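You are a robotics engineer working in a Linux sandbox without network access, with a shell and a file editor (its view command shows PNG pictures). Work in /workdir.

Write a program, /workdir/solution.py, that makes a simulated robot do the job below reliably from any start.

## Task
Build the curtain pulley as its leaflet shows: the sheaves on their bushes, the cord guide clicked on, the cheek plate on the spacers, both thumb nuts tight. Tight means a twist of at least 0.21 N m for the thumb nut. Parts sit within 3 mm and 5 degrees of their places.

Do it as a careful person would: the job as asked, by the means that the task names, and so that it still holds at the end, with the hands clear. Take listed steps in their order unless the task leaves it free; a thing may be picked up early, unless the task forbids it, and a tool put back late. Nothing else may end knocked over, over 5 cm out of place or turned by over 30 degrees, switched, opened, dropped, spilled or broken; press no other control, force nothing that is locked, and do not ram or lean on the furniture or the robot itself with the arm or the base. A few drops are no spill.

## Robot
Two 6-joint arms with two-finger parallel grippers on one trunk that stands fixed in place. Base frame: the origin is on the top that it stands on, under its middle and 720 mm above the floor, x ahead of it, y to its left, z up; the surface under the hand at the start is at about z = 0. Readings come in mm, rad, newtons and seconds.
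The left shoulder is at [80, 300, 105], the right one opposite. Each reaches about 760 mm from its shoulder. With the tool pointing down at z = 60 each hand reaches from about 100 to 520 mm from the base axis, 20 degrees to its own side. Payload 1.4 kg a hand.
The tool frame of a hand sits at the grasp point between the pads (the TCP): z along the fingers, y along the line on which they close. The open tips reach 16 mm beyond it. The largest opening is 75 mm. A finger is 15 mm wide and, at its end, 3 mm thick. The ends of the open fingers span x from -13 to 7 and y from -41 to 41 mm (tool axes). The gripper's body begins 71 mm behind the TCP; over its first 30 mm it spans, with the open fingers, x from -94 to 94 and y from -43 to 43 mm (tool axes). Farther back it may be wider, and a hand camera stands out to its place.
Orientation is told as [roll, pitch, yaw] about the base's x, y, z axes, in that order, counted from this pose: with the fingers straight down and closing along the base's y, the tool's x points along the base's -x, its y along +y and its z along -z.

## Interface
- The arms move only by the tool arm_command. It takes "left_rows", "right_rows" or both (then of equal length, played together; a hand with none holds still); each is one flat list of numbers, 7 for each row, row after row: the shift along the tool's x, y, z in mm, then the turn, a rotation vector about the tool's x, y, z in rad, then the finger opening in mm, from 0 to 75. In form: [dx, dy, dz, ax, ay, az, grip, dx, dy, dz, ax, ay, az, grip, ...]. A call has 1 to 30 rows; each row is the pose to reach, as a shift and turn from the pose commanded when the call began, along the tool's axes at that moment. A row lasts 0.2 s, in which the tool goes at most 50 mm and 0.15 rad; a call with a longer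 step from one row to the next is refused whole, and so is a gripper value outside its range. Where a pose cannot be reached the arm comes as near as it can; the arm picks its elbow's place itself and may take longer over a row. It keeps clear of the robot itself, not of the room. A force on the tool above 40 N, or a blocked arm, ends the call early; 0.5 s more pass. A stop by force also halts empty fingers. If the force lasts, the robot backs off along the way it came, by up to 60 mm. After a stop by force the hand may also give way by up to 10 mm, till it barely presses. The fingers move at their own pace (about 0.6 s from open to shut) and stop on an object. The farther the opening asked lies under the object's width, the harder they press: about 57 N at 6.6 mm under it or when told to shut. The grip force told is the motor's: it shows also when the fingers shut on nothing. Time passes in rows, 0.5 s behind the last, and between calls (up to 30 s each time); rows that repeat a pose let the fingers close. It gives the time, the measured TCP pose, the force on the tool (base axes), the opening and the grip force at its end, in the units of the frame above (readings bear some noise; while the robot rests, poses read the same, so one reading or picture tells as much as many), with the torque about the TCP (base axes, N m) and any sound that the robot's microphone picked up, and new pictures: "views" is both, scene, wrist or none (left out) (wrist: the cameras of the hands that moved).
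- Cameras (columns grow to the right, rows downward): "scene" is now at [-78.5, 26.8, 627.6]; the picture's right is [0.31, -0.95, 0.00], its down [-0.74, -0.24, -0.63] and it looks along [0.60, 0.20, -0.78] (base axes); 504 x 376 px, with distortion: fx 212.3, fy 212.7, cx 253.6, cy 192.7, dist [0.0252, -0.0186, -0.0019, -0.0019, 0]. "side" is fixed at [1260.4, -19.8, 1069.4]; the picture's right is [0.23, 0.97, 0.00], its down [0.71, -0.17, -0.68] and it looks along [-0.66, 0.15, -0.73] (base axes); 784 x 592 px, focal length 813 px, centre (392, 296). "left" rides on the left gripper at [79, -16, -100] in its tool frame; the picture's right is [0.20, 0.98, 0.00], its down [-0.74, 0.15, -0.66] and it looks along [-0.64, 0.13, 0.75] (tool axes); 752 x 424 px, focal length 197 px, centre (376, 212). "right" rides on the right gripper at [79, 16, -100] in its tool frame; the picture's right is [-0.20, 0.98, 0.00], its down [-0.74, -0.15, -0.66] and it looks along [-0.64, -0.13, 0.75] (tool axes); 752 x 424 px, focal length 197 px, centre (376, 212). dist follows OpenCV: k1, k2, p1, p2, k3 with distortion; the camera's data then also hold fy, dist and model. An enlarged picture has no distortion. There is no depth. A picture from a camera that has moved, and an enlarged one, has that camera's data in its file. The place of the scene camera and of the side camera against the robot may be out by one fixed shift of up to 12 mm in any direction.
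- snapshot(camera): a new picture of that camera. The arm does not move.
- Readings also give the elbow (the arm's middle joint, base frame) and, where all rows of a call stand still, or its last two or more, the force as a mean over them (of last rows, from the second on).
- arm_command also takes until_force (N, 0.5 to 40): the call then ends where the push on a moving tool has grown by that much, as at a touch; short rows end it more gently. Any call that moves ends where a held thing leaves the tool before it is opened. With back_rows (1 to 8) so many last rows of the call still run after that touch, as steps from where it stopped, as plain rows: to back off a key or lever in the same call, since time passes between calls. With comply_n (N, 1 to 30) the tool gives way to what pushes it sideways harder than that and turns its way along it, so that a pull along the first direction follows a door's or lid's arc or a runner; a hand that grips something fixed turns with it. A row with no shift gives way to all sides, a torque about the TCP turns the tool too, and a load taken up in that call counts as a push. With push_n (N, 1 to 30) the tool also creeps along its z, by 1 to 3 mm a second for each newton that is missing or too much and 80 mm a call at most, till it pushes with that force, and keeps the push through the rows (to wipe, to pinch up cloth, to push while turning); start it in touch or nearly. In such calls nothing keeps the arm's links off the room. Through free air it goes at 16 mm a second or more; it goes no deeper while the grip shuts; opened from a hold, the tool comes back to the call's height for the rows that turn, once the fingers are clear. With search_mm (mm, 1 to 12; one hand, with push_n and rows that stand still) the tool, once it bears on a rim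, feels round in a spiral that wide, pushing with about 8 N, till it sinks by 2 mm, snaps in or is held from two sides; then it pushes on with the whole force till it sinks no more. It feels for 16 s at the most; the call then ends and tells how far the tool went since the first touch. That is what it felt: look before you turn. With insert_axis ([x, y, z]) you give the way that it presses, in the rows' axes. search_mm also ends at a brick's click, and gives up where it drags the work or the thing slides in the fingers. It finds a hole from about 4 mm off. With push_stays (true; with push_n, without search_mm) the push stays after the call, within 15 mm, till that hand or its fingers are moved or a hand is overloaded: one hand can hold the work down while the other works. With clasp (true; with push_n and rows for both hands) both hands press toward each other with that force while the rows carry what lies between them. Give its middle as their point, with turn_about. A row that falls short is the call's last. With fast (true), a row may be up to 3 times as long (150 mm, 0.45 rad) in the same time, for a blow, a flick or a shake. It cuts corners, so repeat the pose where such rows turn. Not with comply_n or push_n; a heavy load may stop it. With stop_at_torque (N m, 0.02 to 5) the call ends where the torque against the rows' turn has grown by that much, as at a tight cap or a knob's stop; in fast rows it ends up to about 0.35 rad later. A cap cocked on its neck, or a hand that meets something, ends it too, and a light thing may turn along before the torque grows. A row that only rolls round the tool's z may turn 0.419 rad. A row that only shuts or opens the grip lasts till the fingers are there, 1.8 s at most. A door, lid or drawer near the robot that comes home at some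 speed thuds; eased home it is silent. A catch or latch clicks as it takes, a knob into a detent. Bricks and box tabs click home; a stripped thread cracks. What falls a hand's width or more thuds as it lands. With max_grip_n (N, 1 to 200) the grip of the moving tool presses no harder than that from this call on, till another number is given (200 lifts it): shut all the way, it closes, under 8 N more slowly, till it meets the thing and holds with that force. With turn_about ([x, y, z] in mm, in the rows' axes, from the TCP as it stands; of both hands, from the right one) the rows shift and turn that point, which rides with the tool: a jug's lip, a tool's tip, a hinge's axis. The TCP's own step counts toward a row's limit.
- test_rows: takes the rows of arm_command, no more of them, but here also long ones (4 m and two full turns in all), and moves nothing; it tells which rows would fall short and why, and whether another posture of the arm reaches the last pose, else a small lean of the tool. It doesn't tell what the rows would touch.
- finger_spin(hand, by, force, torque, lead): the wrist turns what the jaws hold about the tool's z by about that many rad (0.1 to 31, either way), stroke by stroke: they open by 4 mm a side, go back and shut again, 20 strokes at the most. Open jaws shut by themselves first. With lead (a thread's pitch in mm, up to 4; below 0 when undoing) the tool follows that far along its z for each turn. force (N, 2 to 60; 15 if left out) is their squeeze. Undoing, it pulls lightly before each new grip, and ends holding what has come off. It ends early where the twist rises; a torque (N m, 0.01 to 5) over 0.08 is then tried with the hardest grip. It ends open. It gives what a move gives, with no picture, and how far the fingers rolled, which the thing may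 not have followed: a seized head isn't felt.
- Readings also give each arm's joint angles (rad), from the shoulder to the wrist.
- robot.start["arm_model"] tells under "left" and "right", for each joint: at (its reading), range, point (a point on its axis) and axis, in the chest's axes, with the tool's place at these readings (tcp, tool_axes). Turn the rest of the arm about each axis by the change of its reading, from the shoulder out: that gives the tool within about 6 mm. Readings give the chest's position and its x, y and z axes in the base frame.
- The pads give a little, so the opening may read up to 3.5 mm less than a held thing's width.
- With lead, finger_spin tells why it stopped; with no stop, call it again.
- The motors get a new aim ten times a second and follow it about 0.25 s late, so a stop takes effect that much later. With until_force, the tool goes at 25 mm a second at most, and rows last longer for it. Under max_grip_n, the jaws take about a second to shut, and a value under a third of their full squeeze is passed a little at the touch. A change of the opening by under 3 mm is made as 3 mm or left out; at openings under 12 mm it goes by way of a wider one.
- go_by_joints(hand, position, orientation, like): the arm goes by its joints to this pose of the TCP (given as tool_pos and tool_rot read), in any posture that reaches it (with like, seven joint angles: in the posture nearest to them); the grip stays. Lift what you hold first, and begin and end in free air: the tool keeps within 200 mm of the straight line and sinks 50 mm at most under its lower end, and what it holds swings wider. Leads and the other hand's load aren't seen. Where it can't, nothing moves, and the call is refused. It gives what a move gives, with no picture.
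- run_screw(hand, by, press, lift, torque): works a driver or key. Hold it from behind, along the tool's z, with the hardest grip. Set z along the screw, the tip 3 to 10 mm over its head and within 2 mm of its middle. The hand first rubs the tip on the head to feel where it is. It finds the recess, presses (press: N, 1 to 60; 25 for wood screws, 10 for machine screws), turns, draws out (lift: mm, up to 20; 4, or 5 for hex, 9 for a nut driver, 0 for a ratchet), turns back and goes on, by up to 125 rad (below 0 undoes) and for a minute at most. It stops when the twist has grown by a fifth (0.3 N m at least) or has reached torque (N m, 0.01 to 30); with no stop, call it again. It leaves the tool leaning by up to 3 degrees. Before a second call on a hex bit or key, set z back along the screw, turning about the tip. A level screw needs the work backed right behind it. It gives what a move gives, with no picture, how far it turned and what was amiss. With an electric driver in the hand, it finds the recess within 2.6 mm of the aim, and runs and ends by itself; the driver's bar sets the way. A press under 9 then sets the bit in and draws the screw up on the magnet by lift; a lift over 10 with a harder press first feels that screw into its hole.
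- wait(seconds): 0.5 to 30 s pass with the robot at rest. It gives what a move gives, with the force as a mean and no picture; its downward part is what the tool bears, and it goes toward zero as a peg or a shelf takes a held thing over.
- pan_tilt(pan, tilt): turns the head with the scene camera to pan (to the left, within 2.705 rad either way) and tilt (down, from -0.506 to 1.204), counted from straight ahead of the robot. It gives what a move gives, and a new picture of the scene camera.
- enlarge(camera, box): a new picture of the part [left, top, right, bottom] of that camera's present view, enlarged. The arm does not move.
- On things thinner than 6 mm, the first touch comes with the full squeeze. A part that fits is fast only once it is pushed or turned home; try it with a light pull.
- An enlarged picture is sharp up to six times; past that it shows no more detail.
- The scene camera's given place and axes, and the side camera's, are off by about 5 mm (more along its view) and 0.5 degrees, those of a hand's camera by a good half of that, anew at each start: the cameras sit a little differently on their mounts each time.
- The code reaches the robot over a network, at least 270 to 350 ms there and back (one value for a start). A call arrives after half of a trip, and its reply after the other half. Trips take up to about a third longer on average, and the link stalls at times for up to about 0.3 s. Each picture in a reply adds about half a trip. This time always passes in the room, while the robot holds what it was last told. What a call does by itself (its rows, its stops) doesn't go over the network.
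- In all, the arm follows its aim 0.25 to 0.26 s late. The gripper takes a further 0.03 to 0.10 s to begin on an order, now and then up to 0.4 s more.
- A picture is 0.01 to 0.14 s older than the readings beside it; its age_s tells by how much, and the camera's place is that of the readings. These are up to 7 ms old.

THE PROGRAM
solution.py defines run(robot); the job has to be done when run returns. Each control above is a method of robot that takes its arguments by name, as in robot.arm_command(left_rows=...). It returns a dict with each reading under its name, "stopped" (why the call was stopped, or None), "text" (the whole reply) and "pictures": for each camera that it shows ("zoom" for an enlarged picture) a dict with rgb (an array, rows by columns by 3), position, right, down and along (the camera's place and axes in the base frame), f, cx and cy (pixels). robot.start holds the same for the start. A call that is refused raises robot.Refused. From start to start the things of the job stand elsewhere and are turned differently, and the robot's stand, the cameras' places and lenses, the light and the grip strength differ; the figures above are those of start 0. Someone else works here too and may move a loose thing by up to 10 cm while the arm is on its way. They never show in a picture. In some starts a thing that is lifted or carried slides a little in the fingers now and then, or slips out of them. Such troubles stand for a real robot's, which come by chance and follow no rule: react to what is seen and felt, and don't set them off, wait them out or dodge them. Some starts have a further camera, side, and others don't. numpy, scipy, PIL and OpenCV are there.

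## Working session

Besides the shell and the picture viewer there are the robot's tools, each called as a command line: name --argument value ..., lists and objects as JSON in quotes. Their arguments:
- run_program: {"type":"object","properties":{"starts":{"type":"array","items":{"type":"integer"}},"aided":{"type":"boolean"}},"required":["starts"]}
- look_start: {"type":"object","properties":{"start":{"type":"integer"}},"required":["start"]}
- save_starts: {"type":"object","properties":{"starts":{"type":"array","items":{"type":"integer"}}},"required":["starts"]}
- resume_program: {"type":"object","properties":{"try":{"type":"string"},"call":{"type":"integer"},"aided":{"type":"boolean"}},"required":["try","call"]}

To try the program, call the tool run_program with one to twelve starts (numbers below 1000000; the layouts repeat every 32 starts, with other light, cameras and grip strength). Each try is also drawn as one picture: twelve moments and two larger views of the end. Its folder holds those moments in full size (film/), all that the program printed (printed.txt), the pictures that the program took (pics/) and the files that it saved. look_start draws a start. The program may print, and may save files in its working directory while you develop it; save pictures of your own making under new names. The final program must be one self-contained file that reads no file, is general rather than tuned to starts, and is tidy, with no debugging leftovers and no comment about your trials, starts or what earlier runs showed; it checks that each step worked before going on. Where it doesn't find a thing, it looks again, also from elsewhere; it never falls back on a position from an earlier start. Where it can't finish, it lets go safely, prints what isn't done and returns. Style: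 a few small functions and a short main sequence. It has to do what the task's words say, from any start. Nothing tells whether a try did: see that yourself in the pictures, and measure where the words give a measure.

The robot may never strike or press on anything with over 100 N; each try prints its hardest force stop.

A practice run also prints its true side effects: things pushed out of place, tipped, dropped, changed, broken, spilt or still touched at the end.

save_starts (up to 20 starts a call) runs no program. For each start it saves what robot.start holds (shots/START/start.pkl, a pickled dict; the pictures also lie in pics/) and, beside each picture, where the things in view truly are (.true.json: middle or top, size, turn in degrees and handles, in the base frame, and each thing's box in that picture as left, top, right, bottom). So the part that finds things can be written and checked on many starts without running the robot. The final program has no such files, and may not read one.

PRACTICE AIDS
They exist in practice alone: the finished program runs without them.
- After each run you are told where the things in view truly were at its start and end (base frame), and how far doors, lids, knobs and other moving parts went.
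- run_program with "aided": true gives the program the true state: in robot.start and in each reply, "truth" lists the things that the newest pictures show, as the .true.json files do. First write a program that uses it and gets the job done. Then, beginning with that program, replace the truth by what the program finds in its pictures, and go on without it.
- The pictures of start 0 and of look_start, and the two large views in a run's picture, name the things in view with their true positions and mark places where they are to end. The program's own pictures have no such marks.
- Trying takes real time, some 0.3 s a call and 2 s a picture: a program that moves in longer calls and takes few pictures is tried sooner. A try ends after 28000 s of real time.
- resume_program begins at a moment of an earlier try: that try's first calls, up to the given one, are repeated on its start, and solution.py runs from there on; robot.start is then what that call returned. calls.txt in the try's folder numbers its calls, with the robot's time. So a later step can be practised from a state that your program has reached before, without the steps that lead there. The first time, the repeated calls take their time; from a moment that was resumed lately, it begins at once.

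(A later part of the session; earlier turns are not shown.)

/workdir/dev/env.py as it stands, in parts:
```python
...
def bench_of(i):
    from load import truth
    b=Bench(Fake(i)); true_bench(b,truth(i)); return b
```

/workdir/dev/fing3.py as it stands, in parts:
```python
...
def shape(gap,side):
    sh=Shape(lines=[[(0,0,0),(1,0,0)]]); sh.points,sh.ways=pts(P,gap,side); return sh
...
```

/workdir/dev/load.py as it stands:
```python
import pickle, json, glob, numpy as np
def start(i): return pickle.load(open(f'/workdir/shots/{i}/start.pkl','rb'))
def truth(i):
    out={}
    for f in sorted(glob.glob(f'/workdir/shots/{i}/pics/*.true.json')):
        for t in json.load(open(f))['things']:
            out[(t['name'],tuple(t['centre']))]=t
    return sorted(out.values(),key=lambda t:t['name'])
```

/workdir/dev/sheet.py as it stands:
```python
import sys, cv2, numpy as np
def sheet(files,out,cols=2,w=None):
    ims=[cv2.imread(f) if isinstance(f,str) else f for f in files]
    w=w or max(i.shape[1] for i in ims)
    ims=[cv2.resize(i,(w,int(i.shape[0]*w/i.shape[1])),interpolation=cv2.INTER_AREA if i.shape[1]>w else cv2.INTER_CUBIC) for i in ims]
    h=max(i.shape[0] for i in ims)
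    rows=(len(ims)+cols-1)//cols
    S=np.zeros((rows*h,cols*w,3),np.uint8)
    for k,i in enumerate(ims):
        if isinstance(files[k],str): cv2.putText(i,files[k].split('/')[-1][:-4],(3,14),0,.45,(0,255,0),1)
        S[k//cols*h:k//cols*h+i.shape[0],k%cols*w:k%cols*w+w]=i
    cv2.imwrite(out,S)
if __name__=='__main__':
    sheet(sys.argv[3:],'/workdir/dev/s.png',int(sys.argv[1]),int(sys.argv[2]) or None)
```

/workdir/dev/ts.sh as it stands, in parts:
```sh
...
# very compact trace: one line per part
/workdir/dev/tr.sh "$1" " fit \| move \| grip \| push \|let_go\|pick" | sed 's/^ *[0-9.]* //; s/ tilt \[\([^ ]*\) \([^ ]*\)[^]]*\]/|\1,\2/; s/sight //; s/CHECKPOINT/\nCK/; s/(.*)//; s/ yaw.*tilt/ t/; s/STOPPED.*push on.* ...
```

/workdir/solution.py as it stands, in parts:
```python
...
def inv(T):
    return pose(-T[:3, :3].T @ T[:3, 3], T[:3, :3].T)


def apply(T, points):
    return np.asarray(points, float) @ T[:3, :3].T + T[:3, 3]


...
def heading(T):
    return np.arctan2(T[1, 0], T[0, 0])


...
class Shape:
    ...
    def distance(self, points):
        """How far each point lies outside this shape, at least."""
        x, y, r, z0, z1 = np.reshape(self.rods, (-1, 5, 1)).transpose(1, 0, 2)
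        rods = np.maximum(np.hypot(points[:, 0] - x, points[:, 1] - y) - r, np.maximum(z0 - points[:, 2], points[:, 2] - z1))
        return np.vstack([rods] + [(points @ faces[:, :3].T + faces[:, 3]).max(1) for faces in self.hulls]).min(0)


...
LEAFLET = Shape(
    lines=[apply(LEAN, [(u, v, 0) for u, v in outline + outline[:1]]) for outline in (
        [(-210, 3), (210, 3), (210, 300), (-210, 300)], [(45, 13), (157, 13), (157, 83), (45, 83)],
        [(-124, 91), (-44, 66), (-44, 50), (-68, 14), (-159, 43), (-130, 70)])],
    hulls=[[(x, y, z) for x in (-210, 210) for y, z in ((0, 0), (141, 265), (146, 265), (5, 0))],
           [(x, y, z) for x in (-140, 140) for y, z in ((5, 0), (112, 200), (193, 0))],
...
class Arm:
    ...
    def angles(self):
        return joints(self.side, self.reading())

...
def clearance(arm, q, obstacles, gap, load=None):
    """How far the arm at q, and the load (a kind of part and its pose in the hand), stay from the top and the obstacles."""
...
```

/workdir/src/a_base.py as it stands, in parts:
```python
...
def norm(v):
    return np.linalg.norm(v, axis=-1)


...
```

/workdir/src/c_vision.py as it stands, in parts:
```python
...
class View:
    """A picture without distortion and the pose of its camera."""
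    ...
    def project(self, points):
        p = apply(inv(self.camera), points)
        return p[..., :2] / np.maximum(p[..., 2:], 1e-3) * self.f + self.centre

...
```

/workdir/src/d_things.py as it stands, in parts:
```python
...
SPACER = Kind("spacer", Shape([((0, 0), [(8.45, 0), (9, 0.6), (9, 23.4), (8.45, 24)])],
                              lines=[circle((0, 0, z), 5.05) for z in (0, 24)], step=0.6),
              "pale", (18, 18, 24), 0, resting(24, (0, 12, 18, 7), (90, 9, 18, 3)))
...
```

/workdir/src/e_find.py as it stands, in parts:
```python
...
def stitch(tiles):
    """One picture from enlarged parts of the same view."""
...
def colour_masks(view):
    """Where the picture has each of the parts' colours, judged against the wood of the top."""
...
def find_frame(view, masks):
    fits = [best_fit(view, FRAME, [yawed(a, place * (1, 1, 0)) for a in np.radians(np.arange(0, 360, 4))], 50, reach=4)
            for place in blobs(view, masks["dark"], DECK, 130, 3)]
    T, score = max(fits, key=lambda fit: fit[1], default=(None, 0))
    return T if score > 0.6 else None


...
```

```bash
cd /workdir && awk '/CHECKPOINT 107/,/CHECKPOINT 289/' runs/031_start1/trace.txt | grep -v ' fit ' | cut -c1-150 | sed 's/  */ /g; s/\[ /[/g; s/ T \[.*//' | grep 'sight\|enter\|work\|seated\|let_go\|CHECK\|STOP' | sed 's/^ *[0-9.]* //' | tr '\n' ';' | cut -c1-5000
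```

```text
CHECKPOINT 107 red sheave;enter right ('red sheave', (-41.0, 0, 11));sight [0.1 -0.2 58.4] tilt [-0.4 -0.4 -0. ];sight [-0.8 0.1 30.9] tilt [-0.1 0.3 0. ];sight [-0.2 0.2 23.7] tilt [0. 0. -0.];sight [2. -1.2 20.7] tilt [-0.4 -0.8 -0. ];sight [0. -1.3 26.8] tilt [-0.5 -0.1 -0. ];sight [0.6 0.3 24.2] tilt [0.3 -0.3 0. ];sight [0.6 2.5 20.8] tilt [1.2 -0.7 0. ];sight [0.4 1.3 27.3] tilt [0.8 -0.5 0. ];sight [0.1 -0.2 24.3] tilt [0.3 0.2 -0. ];sight [1. -0.1 15.8] tilt [0.3 -0.1 0. ];work_down right ('red sheave', (-41.0, 0, 11)) ;STOPPED stopped in row 4 (right hand): the force on the tool changed by as muc;sight [0.1 -0.1 15.9] tilt [0.3 0.2 -0. ];sight [1. 0.2 14.4] tilt [-0.4 -0.2 -0. ];sight [1. 0.2 10.9] tilt [0. -0.1 0. ];STOPPED stopped in row 7 (right hand): the force on the tool changed by as muc;sight [0.2 0. 11.5] tilt [0. -0. 0.];sight [0.2 0.3 6.6] tilt [0.5 0.5 -0. ];sight [0.5 0.1 2.1] tilt [0.1 0.5 -0. ];sight [0.1 -0.3 2.1] tilt [-0.1 0.5 0. ];sight [0.1 -0.2 0.6] tilt [0.7 0.3 -0. ];let_go right 35.0;seated [0.2 0. 0.6] tilt [-0.3 1. ];CHECKPOINT 182 white sheave;enter left ('white sheave', (41.0, 0, 11));sight [-0.5 -1.3 56. ] tilt [0.4 0. -0. ];sight [0.5 -0.6 30. ] tilt [0.3 0. -0. ];sight [0.6 0.8 24. ] tilt [-0.2 0. 0. ];sight [2.3 1.5 20.7] tilt [-0.5 -0.9 -0. ];sight [0.1 1.9 27.4] tilt [-0.5 -0.2 -0. ];sight [-1.2 0.2 21.5] tilt [0.1 0.2 -0. ];sight [0.1 -0.1 23.9] tilt [0.1 0.2 -0. ];sight [1.1 -1.2 20.6] tilt [0.5 -0.5 0. ];sight [-1.2 -0.8 24.8] tilt [0.4 0.2 -0. ];sight [-0.1 0.7 24. ] tilt [-0.1 0.1 0. ];sight [0.9 1.3 20.6] tilt [0. -0.4 0. ];sight [-0.4 1.4 27.5] tilt [0.1 0. -0. ];sight [0.3 -0.5 24.8] tilt [-0.1 -0.1 -0. ];sight [2.1 -3. 20.7] tilt [-0.4 -0.9 -0. ];sight [0.1 -2.3 24.8] tilt [-0.2 0.2 0. ];sight [-0.5 1.1 22.2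] tilt [-0.1 0.3 0. ];sight [0.7 1.5 24.5] tilt [0. 0. -0.];sight [0.4 0.4 17.8] tilt [0.4 -0.5 0. ];work_down left ('white sheave', (41.0, 0, 11)) ;STOPPED stopped in row 5 (left hand): the force on the tool changed by as much;sight [0.3 0.6 16.7] tilt [0.3 -0.8 0. ];sight [1.2 0.5 16.5] tilt [-0.7 -0. -0. ];sight [1.1 0.1 11.9] tilt [-0.2 0.2 0. ];STOPPED stopped in row 8 (left hand): the force on the tool changed by as much;sight [0.4 -0.3 11.8] tilt [-0.3 0.4 0. ];sight [0.7 -0.3 6. ] tilt [0. -0. 0.];sight [0.8 0.1 0.3] tilt [0.4 0.1 -0. ];let_go left 35.0;seated [0.7 0.3 0.4] tilt [0.4 -0.2];CHECKPOINT 289 spacer;
```

```bash
cd /workdir && grep -l search_mm runs/*/solution.py; tail -5 runs/031_start1/printed.txt | cut -c1-600; cd dev && cat > t_leaf.py <<'E'
from env import *
from load import truth
for i in range(32):
    b=bench_of(i); out=''
    for s,T in b.fixtures:
        if s is LEAFLET:
            d=[s.distance(apply(inv(T),np.array([(60,y,z) for z in (5,100,200,260)]))).min() for y in (-300,300)]
            c=[clearance(a,a.angles(),[(s,T)],75) for a in b.arms[::-1]]
            out+=' (%4.0f %4.0f %4.0f) d %3.0f %3.0f c %2.0f'%(*T[:2,3],np.degrees(heading(T)),*d,min(c))
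    print(i,out)
E
python3 t_leaf.py | awk '{printf "%s | ", $0; if(NR%2==0) print ""}' | sed 's/  */ /g'
```

```text
runs/014_start1/solution.py
runs/015_start1/solution.py
runs/016_start1/solution.py
runs/017_start1/solution.py
runs/018_start1/solution.py
runs/019_start1/solution.py
runs/020_start1/solution.py
runs/021_start1/solution.py
runs/022_start1/solution.py
runs/023_start1/solution.py
runs/024_start1/solution.py
runs/025_start1/solution.py
runs/026_start1/solution.py
runs/027_start1/solution.py
0 ( 587 82 -139) d 438 453 c 40 ( 900 -377 45) d 424 818 c 40 | 1 ( 544 9 -90) d 429 429 c 40 | 
2 ( 486 -25 -130) d 275 475 c 14 | 3 ( 448 -253 -176) d 181 513 c -4 ( 470 -802 0) d 289 845 c 40 | 
4 ( 551 -130 -91) d 433 442 c 40 | 5 ( 573 9 -89) d 460 450 c 40 | 
6 ( 479 83 -141) d 357 384 c 40 ( 864 -341 45) d 400 770 c 40 | 7 ( 537 -42 -99) d 382 465 c 40 | 
8 ( 567 -24 -93) d 436 464 c 40 | 9 ( 528 25 -134) d 349 468 c 6 ( 900 -377 45) d 424 818 c 40 | 
10 ( 538 80 -94) d 400 437 c 40 | 11 ( 474 5 -86) d 386 349 c 40 | 
12 ( 454 -27 -131) d 255 454 c 40 | 13 ( 387 -7 -134) d 228 398 c 15 ( 829 -377 45) d 378 771 c 40 | 
14 ( 531 -178 -99) d 396 479 c 40 | 15 ( 536 230 -93) d 397 425 c 40 | 
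16 ( 446 -83 -133) d 212 483 c 3 ( 864 -412 45) d 424 817 c 40 | 17 ( 531 121 -133) d 419 415 c 40 ( 864 -341 45) d 400 770 c 40 | 
18 ( 467 -10 -87) d 374 347 c 40 | 19 ( 566 8 -90) d 449 449 c 40 | 
20 ( 565 -16 -87) d 460 433 c 40 | 21 ( 458 -65 -135) d 238 478 c 15 ( 829 -447 45) d 424 817 c 40 | 
22 ( 512 73 -136) d 375 423 c 39 ( 900 -377 45) d 424 818 c 40 | 23 ( 529 -115 -96) d 397 452 c 40 | 
24 ( 528 29 -87) d 430 402 c 40 | 25 ( 547 -102 -89) d 435 426 c 40 | 
26 ( 432 -6 -139) d 263 422 c 22 ( 829 -377 45) d 378 771 c 40 | 27 ( 543 -68 -94) d 413 450 c 40 | 
28 ( 549 50 -131) d 375 473 c 40 ( 900 -377 45) d 424 818 c 40 | 29 ( 506 -3 -133) d 312 473 c -11 ( 864 -412 45) d 424 817 c 40 | 
30 ( 555 -4 -93) d 425 452 c 40 | 31 ( 456 3 -137) d 286 433 c 6 ( 829 -447 45) d 424 817 c 40 | 
```

```bash
cd /workdir/dev && cat > t_mos.py <<'E'
from env import *
from load import truth
ims=[]
for i in (0,2,3,6,9,12,13,15,18,21,25,31):
    w,t=pickle.load(open(f'/workdir/runs/008_start{i}/log.pkl','rb'))[0]
    v=View(stitch(t))
    if i==3: cv2.imwrite('s2.png',cv2.resize(v.rgb[:,:,::-1],None,fx=.5,fy=.5,interpolation=cv2.INTER_AREA)); print(len(t),v.size,v.f)
    T=find_frame(v,colour_masks(v)); b=bench_of(i); v.camera=b.frame@inv(T)@v.camera
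    for th in b.loose:
        if th.kind is SPACER:
            c=v.project(apply(th.T,(0,0,12))).astype(int); im=cv2.copyMakeBorder(v.rgb,40,40,40,40,0)[c[1]+5:c[1]+75,c[0]+5:c[0]+75,::-1]
            ims.append(cv2.resize(im,(140,140),interpolation=cv2.INTER_CUBIC) if im.shape[:2]==(70,70) else np.zeros((140,140,3),np.uint8))
while len(ims)%8: ims.append(ims[0]*0)
cv2.imwrite('s.png',np.vstack([np.hstack(ims[k:k+8]) for k in range(0,len(ims),8)]))
E
python3 t_mos.py
```

```text
15 [2468 1124] 1023.3133333333334
```

View /workdir/dev/s.png

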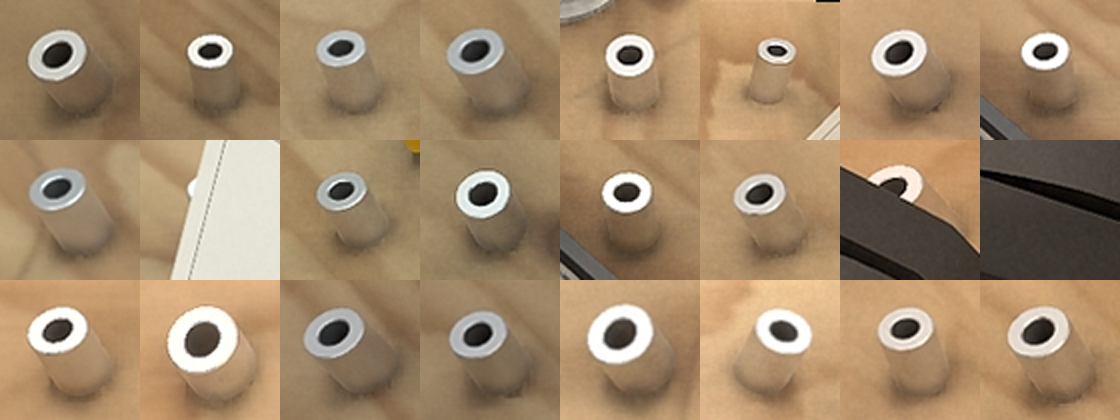

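View /workdir/dev/s2.png

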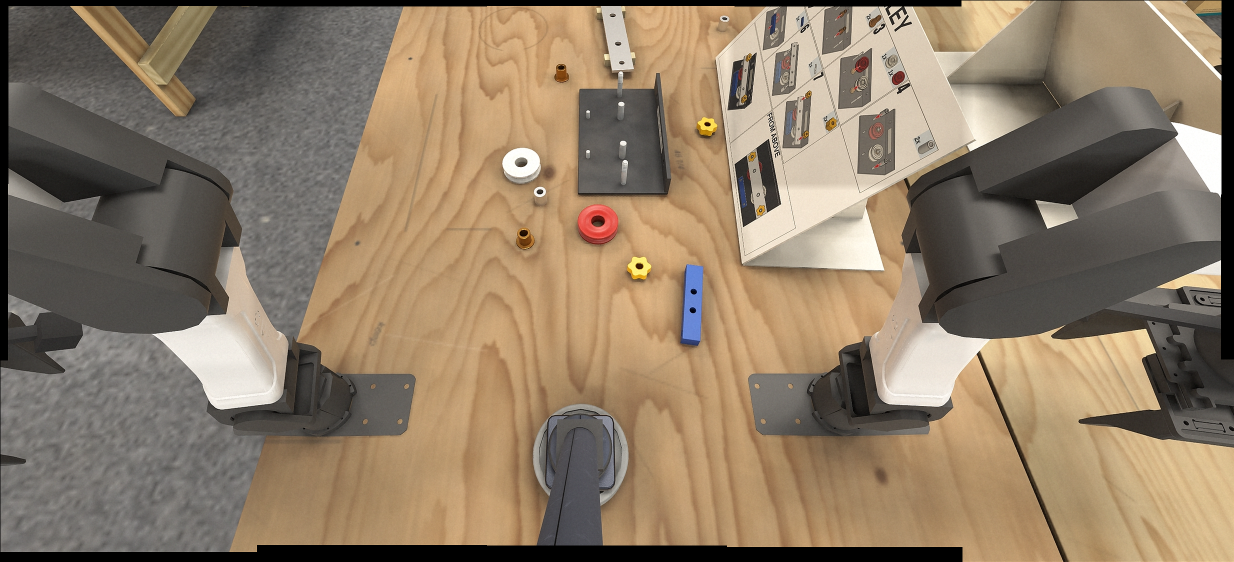

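```bash
cd /workdir && grep -n search_mm runs/014_start1/solution.py runs/027_start1/solution.py | cut -c1-250; grep -h -i "PUSH" runs/01[4-9]_start1/*.txt runs/02[0-7]_start1/*.txt | grep -i "feel\|felt\|spiral\|search\|sank" | cut -c1-420 | head -8
```

```text
runs/014_start1/solution.py:871:    arm.follow([arm.angles()] * 3, push_n=8, search_mm=4, insert_axis=down.tolist())
runs/027_start1/solution.py:881:    arm.follow([arm.angles()] * 3, push_n=8, search_mm=4, insert_axis=down.tolist())
```

```bash
cd /workdir && f() { awk "/CHECKPOINT $1/,/CHECKPOINT $2/" runs/031_start1/trace.txt | grep -v ' fit \| move ' | sed 's/  */ /g; s/\[ /[/g; s/^ *[0-9.]* //; s/push \[[^]]*\] off \[[^]]*\] \[[^]]*\]/P/; s/ T \[.*//; s/STOPPED.*/STOP/; s/sight //; s/ tilt /t/; s/\.\([] ]\)/\1/g' | cut -c1-90| tr '\n' ';'; echo; echo; }; f 397 470; f 470 516; f 516 594 | cut -c1-1500; awk '/CHECKPOINT 1090/,0' runs/031_start1/trace.txt | grep 'push\|seated\|STOP' | sed 's/  */ /g; s/\[ /[/g; s/^ *[0-9.]* //; s/push \[[^]]*\] off \[[^]]*\] \[[^]]*\] F 3 .* T \[[^ ]* [^ ]* \([^ ]*\) *\]/T\1/; s/push.* F 0.* T \[[^ ]* [^ ]* \([^ ]*\) *\]/t\1/; s/STOPPED stopped in row \([0-9]*\)[^:]*: \(............\).*/STOP\1 \2/; s/seated \[[^ ]* [^ ]* \([^]]*\)\].*/\nH\1/' | tr '\n' ' ' | cut -c1-2500
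```

```text
CHECKPOINT 397 cord guide;plan cord guide 2.4123933611008046 right;pick ;grip 17.0 53.1;enter right ('cord guide', (0, -53.0, 8.0));[-0.9 -1.3 59.7]t[-0.2 -0.1 -0.1];[1.6 -0.4 26 ]t[-0.1 -0.1 0.1];[-0.5 0.8 16.7]t[0.1 0.3 0.1];P F 0 [-0.6 0.6 0.2];[0.6 -0 6.3]t[0 0.2 0 ];work_down right ('cord guide', (0, -53.0, 8.0)) ;STOP;P F 0 [-0.5 -0.3 -0.2];[0.3 0.2 1.4]t[0 0.2 -0 ];P F 2 [0.2 -0.6 3.4];[1 0.1 0.7]t[0.3 -0.3 -0.2];P F 6 [-1.6 -0.9 7.6];[1.1 0.1 0.5]t[0.3 -0.5 0.1];P F 0 [0.5 0.7 2.9];[0.9 0.2 0.8]t[0.3 -0.4 -0.1];P F 9 [0.7 1 11 ];[1 0.2 0.3]t[0.4 -0.5 -0 ];TEXT heard: snap;P F 11 [-0.4 -0.2 12.3];[0.8 -0.1 -0.7]t[0.6 -0.4 0.1];STOP;P F 0 [0.6 0.6 -0.4];[0.6 0 -0.5]t[0.8 -0.4 0 ];P F 13 [0.5 -0.2 13.5];[0.7 0 -0.5]t[0.8 -0.4 0.1];P F 16 [2.1 0.1 17.6];[0.6 0.1 -0.5]t[0.9 -0.4 0 ];STOP;P F 0 [0.2 -1.1 -0.9];[0.6 0.1 -0.5]t[1.1 -0.3 0.1];P F 20 [0.8 -0.6 20.7];[0.6 0 -0.5]t[0.7 -0.3 0.1];P F 25 [1.3 -0.9 25.9];[0.5 0.1 -0.4]t[0.8 -0.3 0 ];P F 30 [0.6 -2.2 29.4];[0.6 0.1 -0.4]t[0.8 -0.3 0 ];P F 0 [1.4 0 3.7];let_go right 35.0;P F 0 [0.9 -0.7 -1.1];seated [-0.2 -0.3 -0.2]t[0.1 1.1];TRUTH cord guide [307.0, -30.0, 19.0] yaw -90.0t0 [8.0, 30.0] {};CHECKPOINT 470 cheek plate;

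CHECKPOINT 470 cheek plate;plan cheek plate 1.558701409874406 left;pick ;grip 37.5 52.3;enter left ('cheek plate', (0, 0, 32));[0.1 -0 43.4]t[0.3 0.2 -0.2];[0.7 0.8 36.3]t[0 -0.3 0.2];[-0.5 1.1 29.5]t[0.2 -0.1 -0.1];[-0.9 0.7 29.6]t[0.1 -0 0 ];P F 0 [0.9 -0.4 -1.1];[0.3 0.4 19.8]t[-0.2 -0 -0 ];work_down left ('cheek plate', (0, 0, 32)) ;P F 0 [0.3 -0.2 0 ];[0.2 0.2 -0.5]t[-0.2 -0.1 -0 ];P F 0 [-1.8 1.3 -2.4];let_go left 35.0;P F 0 [-2.8 3.1 -2.9];seated [0.3 0.3 -0.7]t[-0.2 0.1];TRUTH cheek plate [360.0, -30.0, 35.0] yaw -90.0t0 [32.0, 38.0] {};CHECKPOINT 516 thumb nut;

CHECKPOINT 516 thumb nut;plan thumb nut 3.6475326945966584 left;pick ;grip 29.0 53.1;enter left ('thumb nut', (-92.0, 0, 38));[-0 -0.7 35.4]t[0.4 -0.1 0 ];[0.6 -0.8 30.3]t[-0.4 -0.2 -0 ];[0.2 0.9 23.6]t[0.4 -0.2 0 ];P F 0 [0.4 -0.8 6.8];[1.1 -0.5 21.2]t[-0.1 -0.3 -0 ];P F 0 [-0.2 -0.1 -0.4];[0.7 -0 25.9]t[-0 -0 -0];[0.5 0.1 23.5]t[0 -0.1 0 ];P F 0 [0.4 -0.9 -0.3];[-0.7 0.9 9.6]t[-0.6 0.5 0 ];work_down left ('thumb nut', (-92.0, 0, 38)) ;P F 0 [0.4 -0.1 2.9];[-0.9 0.7 8.4]t[-0.1 0.4 0 ];P F 2 [-1 1.9 2.5];[-0.9 0.6 8.4]t[-0.1 0.2 0 ];P F 6 [0.2 -0.9 7.9];[-1 0.7 8.4]t[-0 0.2 0 ];P F 0 [0 0.9 3.8];[-0.9 0.7 8.4]t[-0 0.2 0 ];P F 9 [-0.7 0.7 9.4];[-1 0.7 8.4]t[-0 0.2 0 ];P F 11 [-0.6 -0.4 11 ];[-0.9 0.7 8.4]t[-0.2 0.2 0 ];P F 0 [-1.2 0.6 1.6];[-0.9 0.7 8.4]t[-0.1 0.2 0 ];P F 13 [-1.7 0.9 14 ];[-1 0.7 8.4]t[-0.1 0.2 0 ];P F 16 [0.8 -0.2 17.7];[-1 0.7 8.4]t[0 0.2 -0 ];P F 0 [0.6 0.9 2.7];[-1 0.7 8.4]t[-0.2 0.3 0 ];P F 20 [-1 1.5 20 ];[-1 0.6 8.2]t[-0.1 0.2 0 ];P F 25 [-0.9 2.2 24.7];[-1.2 -1.2 8 ]t[0 -0.3 0 ];P F 0 [0.6 0.5 1.5];let_go left 35.0;P F 0 [0 -0.4 -0.9];seated [-0.7 -0.8 8.5]t[0.1 0.2];TRUTH thumb nut [360.0, 62.0, 54.0] yaw 59.0t0 [45.0, 63.0] {};TRUTH thumb nut [496.0, -115.0, 9.0] yaw 20.0t0 [0.0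, 18.0] {};CHECKPOINT 594 loose;

 H9.  STOP9 the torque g T-0.07 t0.01 t0.02 t0.01 t0.04 t-0.01 t0.02 t0.01 t0.04 t-0.03 t0.04 t0. t0.01 t-0.01 t0.01 t-0.02 t0. t-0.02 t0.01 t0. t-0.02 t0.01 t0.02 t0.02 t0.03 t-0.03 t0.02 t0.03 t0.04 t-0.01 t0.01 t-0.02 t0.05 t0. t0.01 t0.03 t-0.01 t0.01 t-0.01  H7.5 STOP20 the torque g T-0.07 t0.01 t0. t0.01 t0.07 t0.04 t-0.02 t0.04 t0.07 t0.04 t0.02 t0.05 t0.02 t0.05 t0.04 t0. t-0.02  H7.1 T0.06 t-0.02 t-0.02  H6.4 STOP20 the torque g T-0.06 t0.05 t0.03 t0.11 t0.03 t0.07 t0.05 t0.02 t0.08 t0.04 t0.04 t0.02 t0.02 t0.05 t-0.01 t-0.01 t-0.02  H5.6 STOP16 the torque g T0.01 t0.06 t0.05 t0.05 t0.03 t0.07 t0.04 t0.09 t0.06 t0.03 t-0.01 t0.05 t0.01 t0.06 t0.04 t0.05 t0.02 t0.04 t0.04 t0. t0.05 t0.02 t0.01 t0.02 t-0.01  H5.3 STOP16 the torque g T-0.04 t0.03 t0.06 t0.03 t0.02 t0.04 t0.01 t0.06 t0.07 t0.05 t0.02 t0.05 t0.04 t0.03 t0.02 t0.03 t0.06 t0.03 t0.03 t0.07 t0.09 t0.06 t0.04 t0.01 t-0.06  H4.5 STOP11 the torque g T0. t0.05 t0.05 t0.04 t0.05 t-0.03 t0.03 t0.04 t0.03 t0.08 t0.03 t0.04 t0.05 t0.03 t0.05 t0.03 t0.08 t0.06 t0.03 t0.04 t0.03 t0.04 t0.07 t0.07 t0.03 t0.03 t0.03 t0.07 t0.06 t0. t0.01 t0.07 t0.05 t-0.04 t-0.01  H4.2 T0.05 t0.07 t-0.02  H3.6 T0.09 t0.04 t-0.02  H2.6 T0.04 t0.01 t-0.03  H2.1 T0.07 t0.01 t-0.06  H1.7 T0.05 t0.08 t-0.03  H0.8 T0.83 t-0.03 t-0.02  H0.8 T0.77 t0.09 t-0.02  H0.9 T0.71 t0.1 t-0.02  H0.9 T0.63 t0.07 t-0.03  H0.8 T0.52 t-0.05 t-0.01  H1.  T0.3 t0.01 t-0.05  H1.  T0.39 t-0.07 t-0.03  H1.  STOP3 the torque g T-0.01 t0.32 t0.6 t-0.01  H1.1 
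```

```bash
cd /workdir/dev && cat > t_dist.py <<'E'
from env import *
from load import truth,start
P=[];names=collections.Counter()
for i in range(32):
    b=bench_of(i); s=start(i)
    for t in truth(i): names[t['name']]+=1
    if b.frame is None: continue
    L=[T for s_,T in b.fixtures if s_ is LEAFLET][0]
    for t in b.loose: P.append([*t.T[:2,3],norm(t.T[:2,3]-b.frame[:2,3]),*apply(inv(L),t.T[:3,3])[:2],*b.frame[:2,3],np.degrees(heading(inv(L)@b.frame))%360,*apply(inv(L),b.frame[:3,3])[:2]])
    if i in(0,3,13,29): print(i,s['right_tool_pos'],s['left_tool_pos'],s['head pan, tilt'],list(s['pictures']))
P=np.array(P); print(P.min(0).round(),P.max(0).round()); print(names)
print({k:(v if k!='rgb' else v.shape) for k,v in s['pictures']['scene'].items()})
print([j['range'] for j in s['arm_model']['left']['joints']] if 'joints' in s['arm_model']['left'] else s['arm_model']['left'].keys())
E
python3 t_dist.py
```

```text
0 [397.9, -297.4, 121.3] [397.8, 296.9, 111.7] [0.318, 0.892] ['scene', 'right', 'left', 'side']
3 [238.2, -461.2, 130.3] [395.6, 297.1, 122.5] [0.246, 0.949] ['scene', 'right', 'left', 'side']
13 [398.3, -299.8, 122.0] [398.8, 296.7, 114.3] [0.403, 0.951] ['scene', 'right', 'left', 'side']
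29 [398.5, -298.3, 121.1] [394.4, 296.8, 114.9] [0.082, 1.093] ['scene', 'right', 'left', 'side']
[  25. -487.  111. -469. -478.  304. -130.    0.  -97. -213.] [ 749.  529.  412.  420.   63.  470.  184.  360.  116. -149.]
Counter({'bronze bush': 64, 'spacer sleeve': 64, 'thumb nut': 64, 'cheek plate': 32, 'cord guide': 32, 'curtain pulley leaflet': 32, 'red sheave wheel': 32, 'white sheave wheel': 32, 'pulley frame': 31, 'batten rest': 30, 'pinspot leaflet': 13})
{'position': array([-85.4,   1. , 615.2]), 'right': array([ 0.014, -1.   ,  0.   ]), 'down': array([-0.865, -0.012, -0.502]), 'along': array([ 0.502,  0.007, -0.865]), 'f': 246.7, 'cx': 253.6, 'cy': 192.7, 'fy': 247.2, 'dist': array([ 0.025, -0.019, -0.002, -0.002,  0.   ]), 'model': 'radial', 'age_s': 0.043, 'rgb': (376, 504, 3)}
dict_keys(['at', 'range', 'point', 'axis', 'slides', 'tcp', 'tool_axes'])
```

```bash
cd /workdir && sed -n 862,876p runs/027_start1/solution.py; grep -h -i -A3 "feel_in\|feel " runs/01[4-9]_start1/{trace,printed}.txt runs/02[0-7]_start1/{trace,printed}.txt 2>/dev/null | cut -c1-260 | head -24; python3 - <<'E'
import pickle
s=pickle.load(open('/workdir/shots/0/start.pkl','rb')); print(s['arm_model']['left']['range'])
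E
```

```text
def press(arm, T, force):
    """Go down to a pose, and where the tool is held up, push with up to that force. Returns how far it falls short."""
    free, wound = arm.value("contact_force")[2], 0.0
    while True:
        before = arm.tool()
        step = min(before[2, 3] - T[2, 3] + 1.5, 8)
        arm.move(shifted(before, -EZ * step), pace=0.1)
        short = arm.tool()[2, 3] - T[2, 3]
        wound += step - (before[2, 3] - arm.tool()[2, 3])
        if short < 0.5 or arm.value("contact_force")[2] - free > force or wound > 2.2 * force:
            break
    if wound > 4:
        arm.move(shifted(arm.tool(), EZ * (wound - 2)))
    return short

 114.8 feel left 
 132.2    PUSH [361.75  11.8   61.52] [-0.5  0.3  8.7] 
 132.2   feel -> 3.687368987224474 cpu 0
 136.4    move [361.   12.   75.8] off [ 1.3 -0.9  1.3] [-0.2 -0.1  0.1] F [-0.6  1.  -1.1] gap 16.5
 136.4    fit bush [55] 0.89 [ 0.06  0.03  0.01  0.11 -0.21  0.01]
 136.4    fit frame [56, 57] 0.96 [-0.23  0.27 -0.06 -0.1   0.03  0.02]
--
 250.0 feel right 
 267.7    PUSH [360.67   6.75  49.5 ] [-0.8  0.   7.6] 
 267.7   feel -> 4.466543972105548 cpu 0
 272.1    move [359.7   7.2  63. ] off [ 0.3  0.  -0.2] [ 0.  -0.2 -0. ] F [ 0.  -0.3 -1.4] gap 55.8
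 272.1    fit red sheave [75] 0.97 [-0.    0.01 -0.    0.05  0.02  0.03]
 272.1    fit frame [76, 77] 0.96 [-0.75  0.09  0.66  0.17  0.14  0.02]
--
 245.2 feel right 
 263.0    PUSH [361.52   7.68  48.86] [-0.5 -0.9  8.9] 
 263.0   feel -> 5.067350757398465 cpu 0
 267.3    move [359.2   7.7  61.8] off [ 0.3 -0.1  0.4] [-0.1 -0.  -0.3] F [-2.  -3.2 -1.5] gap 55.8
 267.3    fit red sheave [8] 0.96 [-0.02 -0.01  0.01 -0.    0.2   0.01]
 267.3    fit frame [9, 10] 0.96 [-0.06 -0.13  0.03  0.11 -0.08 -0.  ]
--
 281.8 feel right 
 299.5    PUSH [358.13   7.98  49.06] [-0.2  1.1  9. ] 
 299.5   feel -> 4.849620548048186 cpu 0
[[-2.58309, 3.01942], [-1.53589, 2.05949], [0.0, 0.0], [0.03491, 3.05433], [-1.53589, 1.53589], [0.03491, 3.10669], [-2.05949, 2.05949]]
```

```bash
cd /workdir && grep TRUTH runs/031_start1/trace.txt | tail -4 | cut -c1-120; cd dev; python3 - <<'E'
from env import *
b=bench_of(1); print(b.frame[:3,3], np.degrees(heading(b.frame)))
E
ls ../runs/031_start1/film
```

```text
 881.9    TRUTH thumb nut [360.0, 62.0, 54.0] yaw 59.0 tilt 0 [45.0, 63.0] {}
 881.9    TRUTH thumb nut [496.0, -115.0, 9.0] yaw 20.0 tilt 0 [0.0, 18.0] {}
1688.8    TRUTH thumb nut [358.0, 63.0, 47.0] yaw 21.0 tilt 0 [38.0, 56.0] {}
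1688.8    TRUTH thumb nut [360.0, -121.0, 54.0] yaw 32.0 tilt 0 [45.0, 63.0] {}
[360. -30.   0.] -90.0
00_0s.png
01_66s.png
02_116s.png
03_191s.png
04_317s.png
05_491s.png
06_809s.png
07_995s.png
08_1227s.png
09_1512s.png
10_1864s.png
11_2271s.png
```

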